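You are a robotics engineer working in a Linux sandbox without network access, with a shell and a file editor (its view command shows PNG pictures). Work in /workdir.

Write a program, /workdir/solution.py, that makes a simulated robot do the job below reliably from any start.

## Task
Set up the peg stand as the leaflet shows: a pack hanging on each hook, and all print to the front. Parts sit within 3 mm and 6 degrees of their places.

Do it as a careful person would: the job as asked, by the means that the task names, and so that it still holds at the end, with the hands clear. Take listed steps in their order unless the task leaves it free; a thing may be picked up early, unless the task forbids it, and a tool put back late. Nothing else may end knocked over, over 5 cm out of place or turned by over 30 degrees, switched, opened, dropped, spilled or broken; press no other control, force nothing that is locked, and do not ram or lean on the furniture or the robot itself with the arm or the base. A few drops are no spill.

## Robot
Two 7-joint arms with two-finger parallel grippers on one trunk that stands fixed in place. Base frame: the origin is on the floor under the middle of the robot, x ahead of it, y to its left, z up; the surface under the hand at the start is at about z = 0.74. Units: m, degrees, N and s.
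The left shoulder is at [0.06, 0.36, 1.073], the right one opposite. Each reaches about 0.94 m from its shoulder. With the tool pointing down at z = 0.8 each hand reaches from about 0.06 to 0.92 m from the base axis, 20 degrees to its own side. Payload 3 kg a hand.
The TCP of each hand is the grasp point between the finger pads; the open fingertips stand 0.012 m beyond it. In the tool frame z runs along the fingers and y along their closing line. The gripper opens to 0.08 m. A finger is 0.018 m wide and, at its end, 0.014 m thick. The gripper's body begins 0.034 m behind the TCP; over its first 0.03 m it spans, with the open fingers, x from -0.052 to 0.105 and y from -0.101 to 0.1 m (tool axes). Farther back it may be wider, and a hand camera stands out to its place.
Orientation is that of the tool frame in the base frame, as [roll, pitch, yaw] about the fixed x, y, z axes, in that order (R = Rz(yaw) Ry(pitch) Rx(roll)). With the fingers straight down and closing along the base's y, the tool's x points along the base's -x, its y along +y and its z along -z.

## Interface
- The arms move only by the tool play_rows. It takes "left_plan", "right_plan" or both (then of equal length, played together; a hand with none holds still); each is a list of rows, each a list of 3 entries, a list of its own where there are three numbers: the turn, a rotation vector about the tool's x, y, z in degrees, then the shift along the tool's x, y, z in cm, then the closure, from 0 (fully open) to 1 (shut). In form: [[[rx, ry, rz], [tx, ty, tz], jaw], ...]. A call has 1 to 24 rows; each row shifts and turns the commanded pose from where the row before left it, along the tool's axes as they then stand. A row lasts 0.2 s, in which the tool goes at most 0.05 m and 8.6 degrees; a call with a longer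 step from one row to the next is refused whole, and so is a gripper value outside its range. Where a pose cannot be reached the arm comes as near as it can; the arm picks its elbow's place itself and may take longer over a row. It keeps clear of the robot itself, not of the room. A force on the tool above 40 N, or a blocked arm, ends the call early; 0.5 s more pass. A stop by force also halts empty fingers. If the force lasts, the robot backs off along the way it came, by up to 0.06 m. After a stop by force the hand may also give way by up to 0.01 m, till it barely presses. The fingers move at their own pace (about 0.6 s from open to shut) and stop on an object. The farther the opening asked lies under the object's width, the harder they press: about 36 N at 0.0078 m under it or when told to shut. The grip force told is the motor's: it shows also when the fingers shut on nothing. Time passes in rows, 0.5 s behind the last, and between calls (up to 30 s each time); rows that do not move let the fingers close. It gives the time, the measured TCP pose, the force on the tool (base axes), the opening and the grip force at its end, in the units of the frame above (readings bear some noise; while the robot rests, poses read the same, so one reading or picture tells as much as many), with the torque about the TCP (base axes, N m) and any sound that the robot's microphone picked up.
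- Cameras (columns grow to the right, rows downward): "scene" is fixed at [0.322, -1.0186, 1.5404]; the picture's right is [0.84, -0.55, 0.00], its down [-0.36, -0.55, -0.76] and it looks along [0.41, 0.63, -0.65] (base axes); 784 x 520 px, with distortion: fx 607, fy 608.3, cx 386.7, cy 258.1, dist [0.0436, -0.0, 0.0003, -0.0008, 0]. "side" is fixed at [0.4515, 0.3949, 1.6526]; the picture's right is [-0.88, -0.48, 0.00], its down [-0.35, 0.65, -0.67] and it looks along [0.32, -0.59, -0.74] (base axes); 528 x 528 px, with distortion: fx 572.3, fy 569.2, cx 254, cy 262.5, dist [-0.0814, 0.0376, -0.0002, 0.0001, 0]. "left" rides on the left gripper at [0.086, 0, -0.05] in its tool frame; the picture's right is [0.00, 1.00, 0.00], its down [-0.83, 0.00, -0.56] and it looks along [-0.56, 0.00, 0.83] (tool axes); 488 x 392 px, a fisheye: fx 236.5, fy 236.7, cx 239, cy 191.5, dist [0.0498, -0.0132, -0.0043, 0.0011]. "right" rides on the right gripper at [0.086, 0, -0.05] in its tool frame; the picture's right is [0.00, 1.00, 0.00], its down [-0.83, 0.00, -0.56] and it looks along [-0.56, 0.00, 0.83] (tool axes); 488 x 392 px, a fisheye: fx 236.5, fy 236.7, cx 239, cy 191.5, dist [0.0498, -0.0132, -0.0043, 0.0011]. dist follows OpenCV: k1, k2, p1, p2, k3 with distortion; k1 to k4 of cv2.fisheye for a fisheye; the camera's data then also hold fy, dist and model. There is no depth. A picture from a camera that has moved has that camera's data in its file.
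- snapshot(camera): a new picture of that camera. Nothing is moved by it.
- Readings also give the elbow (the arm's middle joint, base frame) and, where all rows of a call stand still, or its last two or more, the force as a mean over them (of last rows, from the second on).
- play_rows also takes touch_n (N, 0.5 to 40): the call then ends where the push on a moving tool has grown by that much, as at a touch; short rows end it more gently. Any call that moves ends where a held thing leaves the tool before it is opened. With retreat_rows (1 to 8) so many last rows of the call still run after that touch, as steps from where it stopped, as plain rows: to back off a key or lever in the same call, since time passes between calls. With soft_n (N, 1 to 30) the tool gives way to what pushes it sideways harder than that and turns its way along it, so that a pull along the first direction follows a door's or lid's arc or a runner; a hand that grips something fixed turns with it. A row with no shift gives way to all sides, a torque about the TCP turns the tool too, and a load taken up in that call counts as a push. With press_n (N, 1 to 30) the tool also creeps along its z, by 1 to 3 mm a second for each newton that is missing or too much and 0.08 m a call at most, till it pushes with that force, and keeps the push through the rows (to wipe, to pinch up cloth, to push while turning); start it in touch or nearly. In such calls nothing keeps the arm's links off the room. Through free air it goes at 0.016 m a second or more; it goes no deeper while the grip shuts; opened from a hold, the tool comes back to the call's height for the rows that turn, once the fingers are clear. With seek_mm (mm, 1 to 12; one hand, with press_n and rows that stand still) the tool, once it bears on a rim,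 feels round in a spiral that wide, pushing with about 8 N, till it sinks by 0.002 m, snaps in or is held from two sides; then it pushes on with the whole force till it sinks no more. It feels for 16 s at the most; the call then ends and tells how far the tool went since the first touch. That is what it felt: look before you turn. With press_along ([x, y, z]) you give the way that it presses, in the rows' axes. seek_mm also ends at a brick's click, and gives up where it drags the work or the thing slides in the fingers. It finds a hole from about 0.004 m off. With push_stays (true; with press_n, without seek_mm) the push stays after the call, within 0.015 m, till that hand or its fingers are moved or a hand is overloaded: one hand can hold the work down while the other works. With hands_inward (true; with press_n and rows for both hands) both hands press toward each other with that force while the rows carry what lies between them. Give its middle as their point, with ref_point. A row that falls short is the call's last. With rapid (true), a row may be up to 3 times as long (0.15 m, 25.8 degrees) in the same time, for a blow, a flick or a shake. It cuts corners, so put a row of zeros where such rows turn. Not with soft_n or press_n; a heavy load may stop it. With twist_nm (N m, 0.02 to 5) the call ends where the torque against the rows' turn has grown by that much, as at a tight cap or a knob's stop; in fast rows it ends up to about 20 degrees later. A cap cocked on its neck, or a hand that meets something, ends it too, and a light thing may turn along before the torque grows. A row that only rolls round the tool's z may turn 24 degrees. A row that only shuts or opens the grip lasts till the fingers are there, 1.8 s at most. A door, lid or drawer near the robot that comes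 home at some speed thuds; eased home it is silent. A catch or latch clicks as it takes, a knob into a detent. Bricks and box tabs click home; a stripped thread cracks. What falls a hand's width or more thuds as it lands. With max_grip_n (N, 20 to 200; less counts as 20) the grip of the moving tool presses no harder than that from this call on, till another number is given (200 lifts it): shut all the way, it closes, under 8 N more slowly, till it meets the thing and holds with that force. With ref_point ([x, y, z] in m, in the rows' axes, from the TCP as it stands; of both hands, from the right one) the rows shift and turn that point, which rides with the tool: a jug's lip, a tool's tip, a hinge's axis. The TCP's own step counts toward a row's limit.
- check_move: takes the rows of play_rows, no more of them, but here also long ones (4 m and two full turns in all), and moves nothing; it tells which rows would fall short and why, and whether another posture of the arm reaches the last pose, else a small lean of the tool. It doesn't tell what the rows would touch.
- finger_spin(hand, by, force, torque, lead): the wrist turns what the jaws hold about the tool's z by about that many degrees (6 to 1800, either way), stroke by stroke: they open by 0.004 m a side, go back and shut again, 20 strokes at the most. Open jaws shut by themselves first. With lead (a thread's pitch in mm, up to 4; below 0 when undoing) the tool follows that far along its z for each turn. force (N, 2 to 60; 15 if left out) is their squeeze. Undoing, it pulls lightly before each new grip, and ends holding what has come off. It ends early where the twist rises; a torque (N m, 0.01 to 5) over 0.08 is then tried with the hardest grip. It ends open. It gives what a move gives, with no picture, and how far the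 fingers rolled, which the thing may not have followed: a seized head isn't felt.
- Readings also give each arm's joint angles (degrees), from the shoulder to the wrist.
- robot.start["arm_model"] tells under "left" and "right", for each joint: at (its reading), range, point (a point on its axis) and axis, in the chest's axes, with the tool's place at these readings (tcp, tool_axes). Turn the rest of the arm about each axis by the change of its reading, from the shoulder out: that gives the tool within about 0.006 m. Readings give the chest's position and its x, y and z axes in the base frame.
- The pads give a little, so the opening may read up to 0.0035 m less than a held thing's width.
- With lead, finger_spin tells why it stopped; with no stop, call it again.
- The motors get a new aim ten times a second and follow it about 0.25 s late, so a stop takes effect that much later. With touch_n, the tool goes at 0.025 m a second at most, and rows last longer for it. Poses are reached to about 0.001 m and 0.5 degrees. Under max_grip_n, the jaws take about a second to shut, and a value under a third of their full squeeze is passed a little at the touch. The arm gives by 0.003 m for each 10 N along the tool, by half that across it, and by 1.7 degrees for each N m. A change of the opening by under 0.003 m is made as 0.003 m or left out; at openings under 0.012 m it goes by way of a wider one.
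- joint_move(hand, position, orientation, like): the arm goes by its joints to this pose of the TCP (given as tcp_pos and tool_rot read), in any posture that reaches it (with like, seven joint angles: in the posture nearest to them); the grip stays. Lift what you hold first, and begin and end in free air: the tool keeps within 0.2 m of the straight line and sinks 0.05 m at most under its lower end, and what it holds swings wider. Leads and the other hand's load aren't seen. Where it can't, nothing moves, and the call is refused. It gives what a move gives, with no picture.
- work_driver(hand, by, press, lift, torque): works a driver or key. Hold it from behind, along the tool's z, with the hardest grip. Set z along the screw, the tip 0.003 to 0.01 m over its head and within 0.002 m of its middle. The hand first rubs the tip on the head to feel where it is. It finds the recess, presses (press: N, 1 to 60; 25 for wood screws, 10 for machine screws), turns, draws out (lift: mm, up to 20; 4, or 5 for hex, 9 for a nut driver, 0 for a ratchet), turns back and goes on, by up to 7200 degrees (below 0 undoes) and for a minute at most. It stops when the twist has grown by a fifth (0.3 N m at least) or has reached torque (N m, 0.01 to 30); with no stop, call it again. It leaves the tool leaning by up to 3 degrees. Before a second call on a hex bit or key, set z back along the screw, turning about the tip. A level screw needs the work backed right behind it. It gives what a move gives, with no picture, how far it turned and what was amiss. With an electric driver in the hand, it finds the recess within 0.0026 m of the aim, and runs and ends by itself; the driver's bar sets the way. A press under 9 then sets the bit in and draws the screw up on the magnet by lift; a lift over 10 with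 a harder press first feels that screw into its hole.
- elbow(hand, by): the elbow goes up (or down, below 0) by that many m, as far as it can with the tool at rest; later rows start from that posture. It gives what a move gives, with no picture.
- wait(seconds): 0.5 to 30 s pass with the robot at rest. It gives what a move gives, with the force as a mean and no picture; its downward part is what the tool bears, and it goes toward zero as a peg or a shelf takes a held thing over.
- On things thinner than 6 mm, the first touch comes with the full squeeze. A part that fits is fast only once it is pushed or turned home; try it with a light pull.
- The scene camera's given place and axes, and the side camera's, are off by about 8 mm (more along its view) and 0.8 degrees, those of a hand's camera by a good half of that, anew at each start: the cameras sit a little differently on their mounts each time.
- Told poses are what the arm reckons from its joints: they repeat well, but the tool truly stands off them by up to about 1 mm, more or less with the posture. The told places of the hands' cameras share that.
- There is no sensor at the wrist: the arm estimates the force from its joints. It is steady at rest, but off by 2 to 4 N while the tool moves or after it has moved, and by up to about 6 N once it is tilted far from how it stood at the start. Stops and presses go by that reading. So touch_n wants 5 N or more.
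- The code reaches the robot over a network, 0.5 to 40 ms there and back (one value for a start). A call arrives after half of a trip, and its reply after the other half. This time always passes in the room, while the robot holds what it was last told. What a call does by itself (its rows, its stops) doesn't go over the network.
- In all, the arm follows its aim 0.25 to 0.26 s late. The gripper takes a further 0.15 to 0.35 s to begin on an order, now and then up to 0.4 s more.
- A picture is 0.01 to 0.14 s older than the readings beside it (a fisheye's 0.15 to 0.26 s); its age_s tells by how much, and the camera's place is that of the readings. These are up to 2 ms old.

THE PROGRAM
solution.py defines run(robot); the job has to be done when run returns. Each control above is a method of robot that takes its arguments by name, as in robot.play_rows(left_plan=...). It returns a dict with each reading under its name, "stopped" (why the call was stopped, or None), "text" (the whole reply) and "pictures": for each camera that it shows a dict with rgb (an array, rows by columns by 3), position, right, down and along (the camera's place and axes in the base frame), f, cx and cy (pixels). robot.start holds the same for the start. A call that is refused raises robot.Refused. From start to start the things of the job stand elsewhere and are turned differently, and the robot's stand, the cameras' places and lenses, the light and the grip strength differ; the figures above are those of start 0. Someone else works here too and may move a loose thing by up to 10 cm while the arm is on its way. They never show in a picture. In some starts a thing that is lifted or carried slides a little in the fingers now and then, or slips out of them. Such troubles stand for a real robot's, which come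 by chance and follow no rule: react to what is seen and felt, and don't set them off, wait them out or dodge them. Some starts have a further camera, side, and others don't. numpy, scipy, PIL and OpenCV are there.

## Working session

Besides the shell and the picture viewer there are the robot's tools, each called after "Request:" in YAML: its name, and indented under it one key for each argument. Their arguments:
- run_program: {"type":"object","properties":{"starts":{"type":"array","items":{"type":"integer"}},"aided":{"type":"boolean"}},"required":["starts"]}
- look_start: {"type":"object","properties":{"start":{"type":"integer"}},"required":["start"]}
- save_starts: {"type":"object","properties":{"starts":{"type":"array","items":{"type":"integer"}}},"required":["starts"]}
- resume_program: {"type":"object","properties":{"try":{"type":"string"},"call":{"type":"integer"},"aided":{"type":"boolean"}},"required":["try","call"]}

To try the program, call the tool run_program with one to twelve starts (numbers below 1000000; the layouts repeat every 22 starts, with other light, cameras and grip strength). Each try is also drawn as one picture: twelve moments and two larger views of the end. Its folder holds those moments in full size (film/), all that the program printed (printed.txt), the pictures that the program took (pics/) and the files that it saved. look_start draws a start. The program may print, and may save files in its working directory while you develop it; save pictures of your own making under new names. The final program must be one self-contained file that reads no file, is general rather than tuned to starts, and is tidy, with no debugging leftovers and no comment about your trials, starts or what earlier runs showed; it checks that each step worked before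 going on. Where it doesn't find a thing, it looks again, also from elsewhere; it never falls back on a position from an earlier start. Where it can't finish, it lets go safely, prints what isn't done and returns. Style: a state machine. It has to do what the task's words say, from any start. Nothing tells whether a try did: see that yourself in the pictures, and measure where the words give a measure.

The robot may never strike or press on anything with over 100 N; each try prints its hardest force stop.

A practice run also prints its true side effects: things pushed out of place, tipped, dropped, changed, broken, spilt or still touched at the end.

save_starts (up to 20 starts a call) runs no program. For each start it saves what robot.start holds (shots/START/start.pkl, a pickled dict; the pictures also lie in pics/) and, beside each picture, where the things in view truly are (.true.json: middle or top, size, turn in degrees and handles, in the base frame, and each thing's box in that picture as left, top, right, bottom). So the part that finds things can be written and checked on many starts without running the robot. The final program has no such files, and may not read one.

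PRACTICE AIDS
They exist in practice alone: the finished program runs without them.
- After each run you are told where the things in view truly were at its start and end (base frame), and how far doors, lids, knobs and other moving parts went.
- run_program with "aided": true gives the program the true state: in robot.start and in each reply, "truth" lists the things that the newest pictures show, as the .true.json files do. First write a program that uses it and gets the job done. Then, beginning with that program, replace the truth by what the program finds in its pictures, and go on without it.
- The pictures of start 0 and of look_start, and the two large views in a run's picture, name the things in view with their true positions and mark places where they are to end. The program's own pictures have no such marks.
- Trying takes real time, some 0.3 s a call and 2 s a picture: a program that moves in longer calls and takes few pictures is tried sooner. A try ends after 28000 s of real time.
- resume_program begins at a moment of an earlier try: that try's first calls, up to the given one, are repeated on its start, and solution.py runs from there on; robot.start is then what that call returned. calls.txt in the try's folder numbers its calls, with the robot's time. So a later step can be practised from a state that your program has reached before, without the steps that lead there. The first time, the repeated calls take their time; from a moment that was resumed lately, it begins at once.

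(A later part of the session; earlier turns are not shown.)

```bash
cd /workdir && sed -n 1,290p src/f_planner.py
```

```text
# ---------------------------------------------------------------- grasps

class Grasp(namedtuple("Grasp", "pose width opening cost rough", defaults=[False])):
    """The hand in the thing's axes, the thing's width there, and the jaws' opening before and after."""

    @property
    def least_width(self):
        """Jaws that shut further than this have lost the thing."""
        return 0.5 * MM if self.rough else max(0.3 * self.width, self.width - 12 * MM)


def grasps_of(shape, closing, width, opening, spots, cost=0.0):
    """Grasps that close along an axis, from (TCP in mm, turn of the hand from above about that axis)."""
    first = Z if closing is not Z else -X
    pad = np.array(list(itertools.product(np.linspace(-8, 8, 9), (-1, 1), np.linspace(-9, 11.5, 11))))
    found = []
    for (place, angle), roll in itertools.product(spots, (1, -1)):
        way = -turn(closing * angle * DEG) @ first
        hand = pose(np.column_stack([np.cross(roll * closing, way), roll * closing, way]), np.array(place) * MM)
        touching = shape.blocks.contain(transform(hand, pad * [1, width / 2 - 0.3, 1] * MM)).mean()
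        if touching > 0.04 and hand_boxes((width + 3) * MM).at(hand).clearance(shape.solid)[0] > 0.3 * MM:
            found.append(Grasp(hand, width * MM, opening * MM, cost + 1.2 * ramp(touching, 0.35, 0.04)))
    return found


def leaning(x, y, z, degrees, back, axis):
    """A spot for grasps_of whose TCP lies so many mm short of the point x, y, z."""
    return np.array([x, y, z]) + back * turn(axis * degrees * DEG) @ Z, degrees


def cornered(height, degrees, axis):
    """A spot for grasps_of that puts the fingers' lowest corner at this height on the z axis."""
    corner = turn(axis * degrees * DEG) @ (FINGERTIP * Z - FINGER_HALF * np.sign(degrees) * np.cross(axis, Z))
    return height * Z + corner, degrees


def hook_grasps():
    tilts = (0, 10, -10, 20, -20, 30, -30, 40, -40, 50, -50, 60, -60)
    all_round = np.arange(-180, 180, 22.5)
    by_tab = [cornered(7, tilt, X) for tilt in tilts]
    by_half_tab = [(place + np.sign(tilt) * aside * -Y, tilt)
                   for place, tilt in by_tab if abs(tilt) > 25 for aside in (4, 8)]
    off_its_back = [(cornered(height, tilt, Y)[0] - ahead * X, tilt)
                    for height in (4.5, 9.5) for tilt, ahead in ((-60, 3), (-68, 1))]
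    return (grasps_of(HOOK, Y, 20, 34, [cornered(8.8, tilt, Y) for tilt in tilts] + off_its_back)
            + grasps_of(HOOK, X, 6.6, 22, by_tab + by_half_tab)
            + grasps_of(HOOK, Y, 20, 32, [leaning(0, 0, z, tilt, back, Y) for z, back in ((-10, 7), (-10, 12), (10, 9))
                                          for tilt in all_round if abs(tilt) > 30], 0.3)
            + grasps_of(HOOK, X, 14.6, 26, [leaning(0, 0, -6, tilt, back, X) for back in (7, 14)
                                            for tilt in all_round if 30 < abs(tilt) < 160], 0.3)
            + grasps_of(HOOK, Z, 49.5, 61, [leaning(-2.5, 0, -5, tilt, back, Z) for back in (7, 13)
                                            for tilt in all_round if abs(tilt) < 140], 0.8))


def pack_grasps(shape):
    broad = [leaning(x * np.sign(tilt), 0, z, tilt, 7, Y)
             for tilt in (0, 7, -7, 15, -15, -22, 30, -30, -38, 45, -45, 60, -60, 75, -75)
             for x, z in ((3, 75), (0, 73), (3, 60), (3, 42))]
    broad += [leaning(x * np.sign(tilt), 0, z, tilt, 7, Y) for tilt in (90, -90, 112, -112, 135, -135, 155, -155)
              for x, z in ((3, 65), (3, 42), (8, 42), (3, 16))]
    narrow = [leaning(0, -y * np.sign(tilt), z, tilt, 7, X)
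              for tilt in (0, 22, -22, 45, -45, 65, -65, 90, -90, 115, -115, 140, -140)
              for y, z in ((0, 70), (10, 62), (10, 42), (10, 18)) if z > 20 or abs(tilt) > 80]
    return grasps_of(shape, Y, 45.2, 61, broad) + grasps_of(shape, X, 19.4, 36, narrow, 0.1)


def header_grasps():
    top = [((0, y, HEADER_HEIGHT - 6 + max(abs(tilt) - 22, 0) / 5), tilt)
           for y in (0, 25, -25, 50, -50, -70, 126, -126) for tilt in (0, 12, -12, 22, -22, 32, -32, 42, -42, 50)]
    ends = [((0, side * 130, 35), -side * tilt) for side in (1, -1) for tilt in (60, 90, 120)]
    bottom = [((0, y, 6), 180 + tilt) for y in (100, -100) for tilt in (0, 30, -30)]
    flat, shallow = ([((side * height, y, 35), 90 + 90 * side) for side in (1, -1) for y in (75, -75, 105, -105)]
                     for height in (10.6, 11.5))
    pinches = grasps_of(HEADER, X, 4, 30, top) + grasps_of(HEADER, X, 4, 30, ends + bottom, 0.5)
    faces_middle = [grasp.pose[1, 0] * grasp.pose[1, 3] > -0.05 for grasp in pinches]
    return ([grasp._replace(cost=grasp.cost + 8 * abs(grasp.pose[1, 3]) + (not seen))
             for grasp, seen in zip(pinches, faces_middle)]
            + grasps_of(HEADER, Z, HEADER_HEIGHT, 80, flat) + grasps_of(HEADER, Z, HEADER_HEIGHT, 80, shallow, 1))


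def rough_grasps(thing):
    """Pinches of whatever part is in reach. They fix nothing of the thing's pose, and only serve to shift it."""
    points = transform(thing.pose, np.concatenate([thing.shape.points[::3], thing.shape.edge_points[::3]]))
    spots = [points[0]]
    for _ in range(24):
        spots.append(points[length(points[:, None] - spots).min(1).argmax()])
    turns = np.array([tool((0, 0, 0), yaw, tilt)
                      for yaw in range(0, 360, 15) for tilt in (-55, -45, -30, -15, 0, 15, 26, 34, 44, 55)])
    hands = np.concatenate([moved(turns, spot - 4 * MM * turns[:, :3, 2]) for spot in spots])
    tips = hands[:, 2, 3] + (FINGERTIP * hands[:, 2, 2] - FINGER_HALF * abs(hands[:, 2, 0])) * MM
    hands[:, 2, 3] += np.maximum(max(thing.solid.lowest(), TABLE_Z) + 2 * MM - tips, 0)
    found = []
    for hand in hands:
        x, y, z = transform(inverse(hand), points).T / MM
        pinched = (abs(x) < FINGER_HALF) & (abs(z - 1) < FINGERTIP - 1)
        if pinched.any():
            low, high = y[pinched].min(), y[pinched].max()
            margin = np.minimum(FINGER_HALF - abs(x), FINGERTIP - z)
            hold = min(margin[pinched & (y < low + 1.5)].max(), margin[pinched & (y > high - 1.5)].max())
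            hand = hand @ shift(0, (low + high) / 2, 0)
            opening = min(15 * math.ceil((high - low + 16) / 15), 80)
            cost = 3 * ramp(hold, 7, 2) + 20 * length(hand[:3, 3] - thing.middle)
            if hold > 2 and high - low < 72:
                found.append(Grasp(inverse(thing.pose) @ hand, (high - low) * MM, opening * MM, cost, rough=True))
    return found


def presses(header):
    """Shut hands that have their lowest fingertip corner on the face of the lying header."""
    turns = np.array([tool((0, 0, 0), yaw, tilt) for yaw in range(0, 360, 30) for tilt in (-45, -30, -15, 0, 15)])
    corners = (FINGERTIP * turns[:, :3, 2] - FINGER_HALF * np.sign(turns[:, 2, :1].round(3)) * turns[:, :3, 0]) * MM
    face = 2 * np.sign(header.pose[2, 0])
    return [Grasp(inverse(header.pose) @ hand, 0, 0, abs(y) / 50 + abs(z - 35) / 30)
            for y in (0, 45, -45, 90, -90) for z in (35, 15, 55)
            for hand in moved(turns, (header.pose @ shift(face, y, z))[:3, 3] - corners)]


def leant(hands, lean):
    """Hand poses turned about their own TCP."""
    return pose(lean @ hands[..., :3, :3], hands[..., :3, 3])


# ---------------------------------------------------------------- planning

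# way: the thing's poses from where it rests to where it is free; lean: how far the hand is askew to it
Site = namedtuple("Site", "kind way cost lean", defaults=[np.eye(3)])
Step = namedtuple("Step", "site arm grasp")

STAND_OFF = 0.06
LIFT = 42
SAFE_HEIGHT = TABLE_Z + 0.14
REGRASP_COST = 3.0
HOPELESS = 10
STEEPEST = 77


def crowding(gap, wanted, least):
    return np.where(gap > least, ramp(gap, wanted, 0) ** 2 + 5 * ramp(gap, least + 4 * MM, least) ** 2, np.inf)


def lifted(frame, *heights):
    return [frame] + [moved(frame, Z * height * MM) for height in heights]


def threading(hanging, depth=PACK_AHEAD):
    """A pack's poses from hanging that far in front of the bar, along the prong and over its tip."""
    rise = HANG_HEIGHT - HOLE_MIDDLE
    return [hanging] + [hanging @ shift(depth - ahead, 0, rise + up)
                        for ahead, up in ((depth, 0), (max(depth, 54), 0), (PRONG_REACH, 2.9), (PRONG_REACH + 14, 2.9))]


class Planner:
    """Chooses grasps, places to change them, paths and places to look from."""

    def __init__(self, scene, arms):
        self.scene, self.arms = scene, arms
        self.grasps = {HOOK: hook_grasps(), HEADER: header_grasps()}
        self.grasps.update(dict.fromkeys(PACKS.values(), pack_grasps(PACKS["red"])))
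        self.shunned = []
        self.random = np.random.default_rng(0)

    # ---- sites

    def way_out(self, thing):
        """The thing's poses till it is free: off its prong, out from under the bar, or just up."""
        frame, slot = self.scene.frame.pose, self.scene.hanging_slot(thing)
        if slot is not None:
            depth = -(inverse(frame) @ thing.pose)[0, 3] / MM
            return [thing.pose] + threading(self.scene.pack_place(slot) @ shift(PACK_AHEAD - depth, 0, 0), depth)[1:]
        if not UNDER_BAR.at(frame).contain(thing.middle[None])[0]:
            return lifted(thing.pose, LIFT)
        ahead = transform(inverse(frame) @ thing.pose, thing.shape.corners)[:, 0].max() + (PRONG_REACH + 15) * MM
        way = lifted(thing.pose, 5)
        return way + lifted(moved(way[1], -ahead * frame[:3, 0]), LIFT / 2)

    def goals(self, thing, slot):
        scene = self.scene
        if thing in scene.hooks:
            return [Site("bar", lifted(scene.hook_place(slot), LIFT + 6), 0.0)]
        if thing in scene.packs and not scene.hook_in(slot):
            return self.set_downs(thing, thing.shape.rests[:1])
        if thing in scene.packs:
            return [Site("prong", threading(scene.pack_place(slot)), 0.0)]
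        return [Site("posts", lifted(scene.header_place() @ about(Y, -pitch), 22, 38), 0.4 * pitch)
                for pitch in (0, 1, 2)]

    def origins(self, thing):
        """Where the thing is now. A hand that is short of reach or room may take it a little askew."""
        way = self.way_out(thing)
        if thing is self.scene.header:
            leans = [(thing.pose[:3, 1], angle) for angle in (3, 6, 9, 11, 13, 15) if thing.pose[2, 2] > 0.9]
        else:
            leans = [(axis, 9) for axis in (X, Y) if thing.middle[2] < TABLE_Z + 0.06 and thing in self.scene.packs]
        return [Site("origin", way, 0.0)] + [Site("origin", way, 0.25 * angle, turn(side * axis * angle * DEG))
                                             for axis, angle in leans for side in (1, -1)]

    def free_spots(self, thing, count):
        """Roomy spots on the table, near the thing and the robot, and not near each other."""
        spots = self.scene.table.layers(np.zeros(1))[0, ::5, ::5].reshape(-1, 3)
        spots = spots[self.scene.table.margin(spots) > 0.085]
        solids = Boxes.join(other.solid for other in self.scene.known(thing))
        room = length(np.maximum(abs(solids.local(spots + 0.04 * Z)) - solids.halves[:, None], 0)).min(0)
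        stretch = np.min([length(spots - arm.kinematics.shoulder) for arm in self.arms], axis=0)
        cost = (3 * ramp(room, 0.13, 0.03) + 2 * ramp(stretch, 0.66, 0.85) + 1.5 * length(spots - thing.middle)
                + ramp(self.scene.table.margin(spots), 0.14, 0.085) / 2)
        chosen = []
        for k in np.argsort(cost):
            if len(chosen) < count and all(length(spots[k] - spot) > 0.1 for spot, _ in chosen):
                chosen.append((spots[k], cost[k]))
        return chosen

    def set_downs(self, thing, rests, count=3):
        scene, sites = self.scene, []
        for spot, cost in self.free_spots(thing, count):
            sites += [Site("table", lifted(place, LIFT), cost / 2)
                      for place in resting_poses(thing.shape, [spot], rests=rests, step=30)]
        if thing in scene.hooks and scene.rack.pose is not None:
            sites += [Site("rack", lifted(place, LIFT), 0.5) for place in scene.rack_places((-1, 0, 1))]
        solids = Boxes.join(other.solid for other in scene.known(thing) if other is not scene.rack)
        return [site for site in sites if thing.shape.solid.at(site.way[0]).clearance(solids)[0] > 0.015]

    def lay_downs(self, arm):
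        """Free places on the table for the held thing, tilted as it is now, where it can well be taken again."""
        thing = arm.held
        height = thing.middle[2] - self.moving_parts(arm).at(arm.pose).lowest() + 2 * MM
        turns = about(Z, np.arange(0, 360, 45)) @ moved(thing.pose, -thing.middle)
        sites = [Site("table", lifted(place, LIFT), cost) for spot, cost in self.free_spots(thing, 5)
                 for place in moved(turns, spot + height * Z)]
        costs = self.costs_as_held(arm, sites) + self.retaking(thing, sites) + self.random.random(len(sites))
        costs += [2 * (angle_between(site.way[0], thing.pose) < 30) for site in sites]
        return [sites[k] for k in np.argsort(costs)[:5] if np.isfinite(costs[k])]

    def hand_overs(self, thing, upright):
        """Poses in the air over the table's near edge, between the arms."""
        near = self.scene.table.layers(np.zeros(1))[0, 0, 0, 0]
        tilts = np.concatenate([about(Y, np.arange(0, 360, 45)), about(X, [45, 90, -45, -90])])
        turns = about(Z, [0]) if upright else np.concatenate([about(Z, yaw) @ tilts for yaw in (0, 90, 180, 270)])
        places = [(near + x, y, TABLE_Z + z) for x, y, z in ((0.12, 0.03, 0.12), (0.12, 0.1, 0.2), (0.1, 0.0, 0.3))]
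        poses = centred(thing.shape, turns, places)
        roomy = thing.shape.solid.at(poses).clearance(self.scene.obstacles(thing)) > 0.025
        return [Site("hand-over", [frame], 3 * (frame[2, 3] - TABLE_Z) + 0.5 * (1 - frame[2, 2]))
                for frame in poses[roomy]]

    # ---- costs

    def costs(self, arm, sites, grasps, obstacles):
        """For each site and grasp what speaks against it; infinite where it can't be done."""
        grips = np.array([grasp.pose for grasp in grasps])
        ways = np.array([[site.way[0], site.way[len(site.way) // 2], site.way[-1]] for site in sites])
        leans = np.array([site.lean for site in sites])
        hands = leant(ways[:, None] @ grips[None, :, None], leans[:, None, None]).reshape(-1, 3, 4, 4)
        hands = np.concatenate([hands, backed(hands[:, :1], STAND_OFF / 2), backed(hands[:, :1], STAND_OFF)], 1)
        openings = np.tile([grasp.opening for grasp in grasps], len(sites))
        tilt = np.arccos(np.clip(-hands[:, 0, 2, 2], -1, 1)) / DEG
        sight = unit(-np.array([0.086, 0, -0.05])) @ hands[:, 0, 2, :3].T
        cost = np.where(arm.kinematics.may_reach(hands).all(1) & (tilt < STEEPEST),
                        0.3 * (tilt / 45) ** 2 + ramp(tilt, 60, STEEPEST) + 0.6 * (1 + sight), np.inf)
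        for opening in set(openings):
            for part, wanted, least, weight in ((finger_boxes(opening), 0.006, 0.5 * MM, 0.4),
                                                (HAND_BODY, 0.02, -2 * MM, 1.2)):
                live = np.nonzero(np.isfinite(cost) & (openings == opening))[0]
                gap = part.at(hands[live].reshape(-1, 4, 4)).clearance(obstacles, wanted)
                cost[live] += weight * crowding(gap.reshape(-1, 5).min(1), wanted, least)
        for k in (0, 2, 4):
            live = np.nonzero(np.isfinite(cost))[0]
            if len(live):
                joints, strain = arm.kinematics.solve(hands[live, k])
                gap = arm.kinematics.limbs(joints).clearance(obstacles)
                cost[live] += (strain + crowding(gap, 0.015, -4 * MM)) * (1 if k == 0 else 0.25)
        for shy_arm, hand in self.shunned:
            if shy_arm is arm:
                cost += 2 * (length(hands[:, 0, :3, 3] - hand[:3, 3]) < 0.02) * (angle_between(hands[:, 0], hand) < 18)
        return cost.reshape(len(sites), -1) + np.array([site.cost for site in sites])[:, None]

    def costs_as_held(self, arm, sites):
        """What speaks against putting the held thing at each site, as it now sits in the hand."""
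        grasp = arm.grasp._replace(pose=inverse(arm.grip))
        return self.costs(arm, sites, [grasp], self.scene.obstacles(arm.held))[:, 0]

    def retaking(self, thing, sites):
        """For each site how hard it would be to take the thing from there."""
        obstacles = self.scene.obstacles(thing)
        costs = np.hstack([self.costs(arm, sites, self.grasps[thing.shape], obstacles) for arm in self.arms])
        return np.minimum(np.sort(costs)[:, :3], HOPELESS).mean(1)

    def shun(self, thing, step):
        """Make the hand poses of a failed step dearer, so that another way is tried."""
        if step.site.kind in ("origin", "hand-over", "drag"):
```

```bash
cd /workdir && sed -n 290,530p src/f_planner.py
```

```text
        if step.site.kind in ("origin", "hand-over", "drag"):
            self.shunned.append((step.arm, leant(step.site.way[0] @ step.grasp.pose, step.site.lean)))
        if step.site.kind != "origin" and thing.carrier:
            self.shunned.append((thing.carrier, thing.carrier.carrying(step.site.way[0])))

    @staticmethod
    def hands_clash(grasp, grasps):
        """Which grasps of the second hand would come too near a first hand with this grasp."""
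        first = Boxes.join(hand_boxes(grasp.opening).at(backed(grasp.pose, back)) for back in (0, 0.03))
        poses = np.array([hand_boxes(other.opening).at(backed(other.pose, back)).poses
                          for other in grasps for back in (0, 0.03)])
        gap = Boxes(poses, hand_boxes(0).halves).clearance(first).reshape(-1, 2).min(1)
        return np.where(gap > 0.005, ramp(gap, 0.03, 0), np.inf)

    @staticmethod
    def arms_clash(giver, hand, hands):
        """What it costs that the forearms come near each other, for each of these poses of the second hand."""
        forearms = []
        for arm, poses in ((giver, hand[None]), (giver.other, hands)):
            wrists = backed(poses, WRIST_TO_TCP)[:, :3, 3]
            to_elbow = unit(arm.kinematics.shoulder + 0.15 * Z - wrists)
            forearms.append(wrists + np.multiply.outer([0, 0.1, 0.2, 0.3], to_elbow))
        return 8 * ramp(length(forearms[0][:, None] - forearms[1]).min((0, 1)), 0.21, 0.14)

    # ---- the order of grasps

    def route(self, thing, goals, last_resort=False):
        """The cheapest steps that bring a thing to one of the goals; each names the grasp taken there."""
        carrier = thing.carrier
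        grasps = list(self.grasps[thing.shape])
        obstacles = self.scene.obstacles(thing)
        if carrier:
            grasps.append(carrier.grasp._replace(pose=inverse(carrier.grip)))
        own = np.array([grasp.cost for grasp in grasps])
        fit = np.array([0.0 if self.suits_goal(thing, grasp) else np.inf for grasp in grasps])
        finish = {arm: self.costs(arm, goals, grasps, obstacles) + fit for arm in self.arms}
        if carrier:
            own[-1] = np.inf
            reached = {(carrier, len(grasps) - 1): (0.0, [])}
        else:
            origins = self.origins(thing)
            reached = {(arm, g): (costs.min() + own[g], [Step(origins[costs.argmin()], arm, grasps[g])])
                       for arm in self.arms for g, costs in enumerate(self.costs(arm, origins, grasps, obstacles).T)
                       if np.isfinite(costs.min())}
        stops, best, fresh = [], (np.inf, None), reached
        for depth in range(5):
            for (arm, g), (cost, steps) in fresh.items():
                goal = finish[arm][:, g].argmin()
                if cost + finish[arm][goal, g] < best[0]:
                    best = cost + finish[arm][goal, g], steps + [Step(goals[goal], arm, None)]
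            least = min((cost for cost, _ in (reached if depth < 2 else fresh).values()), default=np.inf)
            if best[0] <= least + (1 + (depth == 1)) * REGRASP_COST + 2:
                break
            if depth < 2:
                sites = self.stops(thing, depth == 0, last_resort)
                if sites:
                    costs = {arm: self.costs(arm, sites, grasps, obstacles) for arm in self.arms}
                    stops += [(site, {arm: costs[arm][s] for arm in self.arms}) for s, site in enumerate(sites)]
            fresh = {state: way for state, way in self.extend(reached, stops, grasps, own).items()
                     if way[0] < reached.get(state, (np.inf,))[0]}
            reached = reached | fresh
        return best[1]

    def shifting(self, thing):
        """The step, as a route, that takes a thing which no planned grasp suits, to lay it down in the open."""
        site, grasps, options = self.origins(thing)[0], rough_grasps(thing), []
        for arm in self.arms if grasps else ():
            costs = self.costs(arm, [site], grasps, self.scene.obstacles(thing))[0]
            options += [(cost + grasp.cost, Step(site, arm, grasp))
                        for cost, grasp in zip(costs, grasps) if np.isfinite(cost)]
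        for _, step in sorted(options, key=lambda option: option[0]):
            hands = np.array([backed(step.grasp.pose, back) for back in (0, 0.01, 0.025)])
            if hand_boxes(step.grasp.opening).at(hands).clearance(thing.shape.solid).min() > 2.5 * MM:
                return [step]
        return None

    def dragging(self, thing):
        """The step, as a route, that slides the lying header under a fingertip to where it can be taken."""
        scene, upper_face = self.scene, thing.pose[:3, 0] * np.sign(thing.pose[2, 0])
        if thing is not scene.header or upper_face[2] < 0.8 or thing.middle[2] > TABLE_Z + 0.04:
            return None
        flat = nudged(thing.pose, np.r_[0, 0, TABLE_Z + 2 * MM - thing.middle[2], swing(upper_face, Z)], thing.middle)
        solids, solid = Boxes.join(other.solid for other in scene.known(thing)), thing.shape.solid
        ways, ends = [], []
        for yaw, distance in itertools.product(range(0, 360, 30), (0.04, 0.06, 0.08, 0.1, 0.13)):
            offset = turn(Z * yaw * DEG) @ X * distance
            way = moved(thing.pose, np.linspace(0, 1, 7)[:, None] * offset)
            gaps = solid.at(way).clearance(solids)
            if (gaps.min() > min(gaps[0], 0) - 1.5 * MM and solid.at(moved(flat, offset)).clearance(solids)[0] > 0.012
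                    and scene.table.margin(thing.middle + offset) > 0.065):
                ways.append(list(way))
                ends.append(Site("table", lifted(moved(flat, offset), LIFT), 12 * distance))
        if not ends:
            return None
        ease, grasps = self.retaking(thing, ends), presses(thing)
        sites = [Site("drag", ways[k], ease[k]) for k in np.argsort(ease)[:6] if ease[k] < HOPELESS]
        options = [(cost + grasp.cost, Step(site, arm, grasp)) for arm in (self.arms if sites else ())
                   for site, costs in zip(sites, self.costs(arm, sites, grasps, scene.obstacles(thing)))
                   for cost, grasp in zip(costs, grasps) if np.isfinite(cost)]
        return options and [min(options, key=lambda option: option[0])[1]]

    def suits_goal(self, thing, grasp):
        """A grip at its middle keeps the header level; a pack's grip has to keep the hand's back off the hook's tab."""
        if thing is self.scene.header:
            return abs(grasp.pose[1, 3]) < 0.08 and abs(grasp.pose[0, 1]) > 0.99
        return thing in self.scene.hooks or grasp.pose[0, 0] > -math.cos(11 * DEG)

    def stops(self, thing, plain, last_resort):
        """Where the grasp can be changed: the plain ways, or the further ones.

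        A hook is handed over only as a last resort, since from that height it may bounce off the table.
        """
        rests = thing.shape.rests
        if thing in self.scene.packs:
            return self.set_downs(thing, rests[:1]) if plain else self.set_downs(thing, rests[1:], 1)
        if thing is self.scene.header:
            upright = abs(thing.pose[2, 2]) > 0.9
            return self.hand_overs(thing, upright) if plain or upright else []
        if last_resort and not plain:
            return self.hand_overs(thing, False)
        return self.set_downs(thing, rests[2:], 1 if plain else 4)

    def extend(self, reached, stops, grasps, own):
        """All grasps that can be had by one more change, each with its cheapest steps."""
        further, clashes, grips = {}, {}, np.array([grasp.pose for grasp in grasps])
        for site, costs in stops:
            arrivals = sorted(((cost + costs[arm][g], arm.side, g, arm, steps)
                               for (arm, g), (cost, steps) in reached.items() if np.isfinite(costs[arm][g])),
                              key=lambda arrival: arrival[:3])
            for cost, _, g, arm, steps in arrivals[:12 if site.kind == "hand-over" else 1]:
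                options = {taker: costs[taker] + own + cost + REGRASP_COST for taker in self.arms}
                if site.kind == "hand-over":
                    if g not in clashes:
                        clashes[g] = self.hands_clash(grasps[g], grasps)
                    hands = site.way[0] @ grips
                    options = {arm.other: options[arm.other] + clashes[g] + self.arms_clash(arm, hands[g], hands)}
                for taker, totals in options.items():
                    for h in np.nonzero(np.isfinite(totals))[0]:
                        if totals[h] < further.get((taker, h), (np.inf,))[0]:
                            further[taker, h] = totals[h], steps + [Step(site, taker, grasps[h])]
        return further

    # ---- paths

    def moving_parts(self, arm):
        parts = [hand_boxes(arm.width)]
        return Boxes.join(parts + ([arm.held.shape.solid.at(arm.grip)] if arm.held else []))

    def surroundings(self, arm):
        return Boxes.join([self.scene.obstacles(arm.held), arm.other.solid])

    @staticmethod
    def corner_sets(start, goal, shoulder, laden):
        """Lists of corners between two places, short ones first. A load stays low, so that it can't fall far."""
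        lowest, highest = sorted((start[2], goal[2]))
        levels = [highest + rise for rise in (0, 0.03, 0.07, 0.12, 0.18, 0.25)]
        if laden:
            levels += list(np.arange(lowest, highest - 0.015, 0.025))
        sets = [[]]
        for level, style in itertools.product(levels, range(5)):
            a, b = (np.r_[end[:2], level] for end in (start, goal))
            inward = [end + unit((shoulder - end) * [1, 1, 0]) * 0.06 * (style - 2) for end in (a, b)]
            sets.append([[a, b], [a, np.r_[a[0], b[1:]], b], [a, np.r_[b[0], a[1:]], b], inward, inward][style])

        def effort(corners):
            places = np.array([start] + corners + [goal])
            heights = (places[1:, 2] + places[:-1, 2]) / 2 - lowest
            return length(np.diff(places, axis=0)) @ (1 + laden * heights / 0.02)

        random = np.random.default_rng(0)
        return sorted(sets, key=effort) + [[end + random.normal(size=3) * [0.07, 0.1, 0.07] + [-0.05, 0, 0.1]
                                            for end in (start, goal)] for _ in range(120)]

    def path(self, arm, goal):
        """Hand poses, close together, that lead to the goal clear of everything; None if there are none."""
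        kinematics, start = arm.kinematics, arm.pose
        (end_joints,), _ = kinematics.solve(goal[None])
        parts, obstacles = self.moving_parts(arm), self.surroundings(arm)
        reckoned = kinematics.forward(np.array([arm.joints, end_joints]))[0]
        ends_turn = turn_vector(np.array([start, goal]) @ inverse(reckoned))
        turning = max(angle_between(start, goal) * DEG, abs(end_joints - arm.joints)[6]) * 0.12
        for corners in self.corner_sets(start[:3, 3], goal[:3, 3], kinematics.shoulder, bool(arm.held)):
            places = np.array([start[:3, 3]] + corners + [goal[:3, 3]])
            legs = length(np.diff(places, axis=0)) + 1e-6
            shares = legs * ([0] + [1] * (len(legs) - 2) + [0] if corners else [1])
            shares /= shares.sum()
            counts = np.ceil(np.maximum(legs, shares * turning) / 0.015).astype(int) * ((legs > MM) | (shares > 0))
            along = np.concatenate([[0]] + [k + np.arange(1, n + 1) / n for k, n in enumerate(counts) if n])
            points = np.column_stack([np.interp(along, range(len(places)), column) for column in places.T])
            share = np.interp(along, range(len(places)), np.r_[0, np.cumsum(shares)])[:, None]
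            seeds = arm.joints + share * (end_joints - arm.joints)
            hands = pose(turn(ends_turn[0] + share * (ends_turn[1] - ends_turn[0]))
                         @ kinematics.forward(seeds)[0][:, :3, :3], points)
            gone = np.interp(along, range(len(places)), np.r_[0, np.cumsum(np.maximum(legs, shares * turning))])
            from_ends = np.array([gone, gone[-1] - gone])
            hand_gaps = parts.at(hands).clearance(obstacles)
            if self.keeps_gap(hand_gaps, 0.018, from_ends) and self.stays_over_table(arm, hands):
                joints, strain = kinematics.solve(hands, seeds)
                arm_gaps = kinematics.limbs(joints).clearance(self.scene.obstacles(arm.held))
                if (np.isfinite(strain) | (from_ends.min(0) < 0.03)).all() and self.keeps_gap(arm_gaps, 0, from_ends):
                    stops = (along % 1 == 0) | (np.arange(len(along)) % 2 == 0)
                    return list(hands[stops][1:])
        return None

    @staticmethod
    def keeps_gap(gaps, wanted, from_ends):
        """Whether the gaps along a path are as wanted; near an end, the gap that it has there will do."""
        at_ends = gaps[[0, -1], None] - 2 * MM + 0.18 * np.maximum(from_ends - 0.02, 0)
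        return (gaps >= np.minimum(wanted, at_ends.min(0))).all()

    def stays_over_table(self, arm, hands):
        if not arm.held:
            return True
        margins = self.scene.table.margin(transform(hands @ arm.grip, arm.held.shape.middle[None])[:, 0])
        return margins.min() >= min(0.08, margins[0] - 0.01, margins[-1] - 0.01)

    # ---- places to look from

    def viewpoints(self, arm, points, distance, preference):
        """Hand poses that see these points, best first; preference costs the directions towards the camera."""
        middle, camera = points.mean(0), arm.camera
        turns = np.array([tool((0, 0, 0), yaw, tilt) for yaw in range(0, 360, 20) for tilt in (-30, -10, 10, 28)])
        cameras = [turns @ camera.mount @ about(X, -down) for down in (0, 14)]
        hands = np.concatenate([moved(turns, middle - aimed[:, :3, 2] * distance * scale - aimed[:, :3, 3])
                                for aimed in cameras for scale in (1, 1.35, 1.8)])
        eyes = (hands @ camera.mount)[:, :3, 3]
        obstacles = self.surroundings(arm)
        joints, cost = arm.kinematics.solve(hands)
        cost += preference(unit(eyes - middle)) + length(eyes - middle) / distance
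        cost += 2 * ramp(arm.kinematics.limbs(joints).clearance(arm.other.solid), 0.03, -0.01)
        cost += 0.8 * length(hands[:, :3, 3] - arm.pose[:3, 3]) + angle_between(hands, arm.pose) / 400
        cost += 3 * (1 - camera.shows(transform(inverse(hands), points), arm.width).mean(1))
        cost[(self.moving_parts(arm).at(hands).clearance(obstacles) < 0.035) | (hands[:, 2, 3] < SAFE_HEIGHT)] = np.inf
        for k in np.nonzero(np.isfinite(cost))[0]:
            cost[k] += 3 * (obstacles.entry(eyes[k], points - eyes[k]) < 0.85).mean()
        return [hands[k] for k in np.argsort(cost)[:6] if np.isfinite(cost[k])]
```

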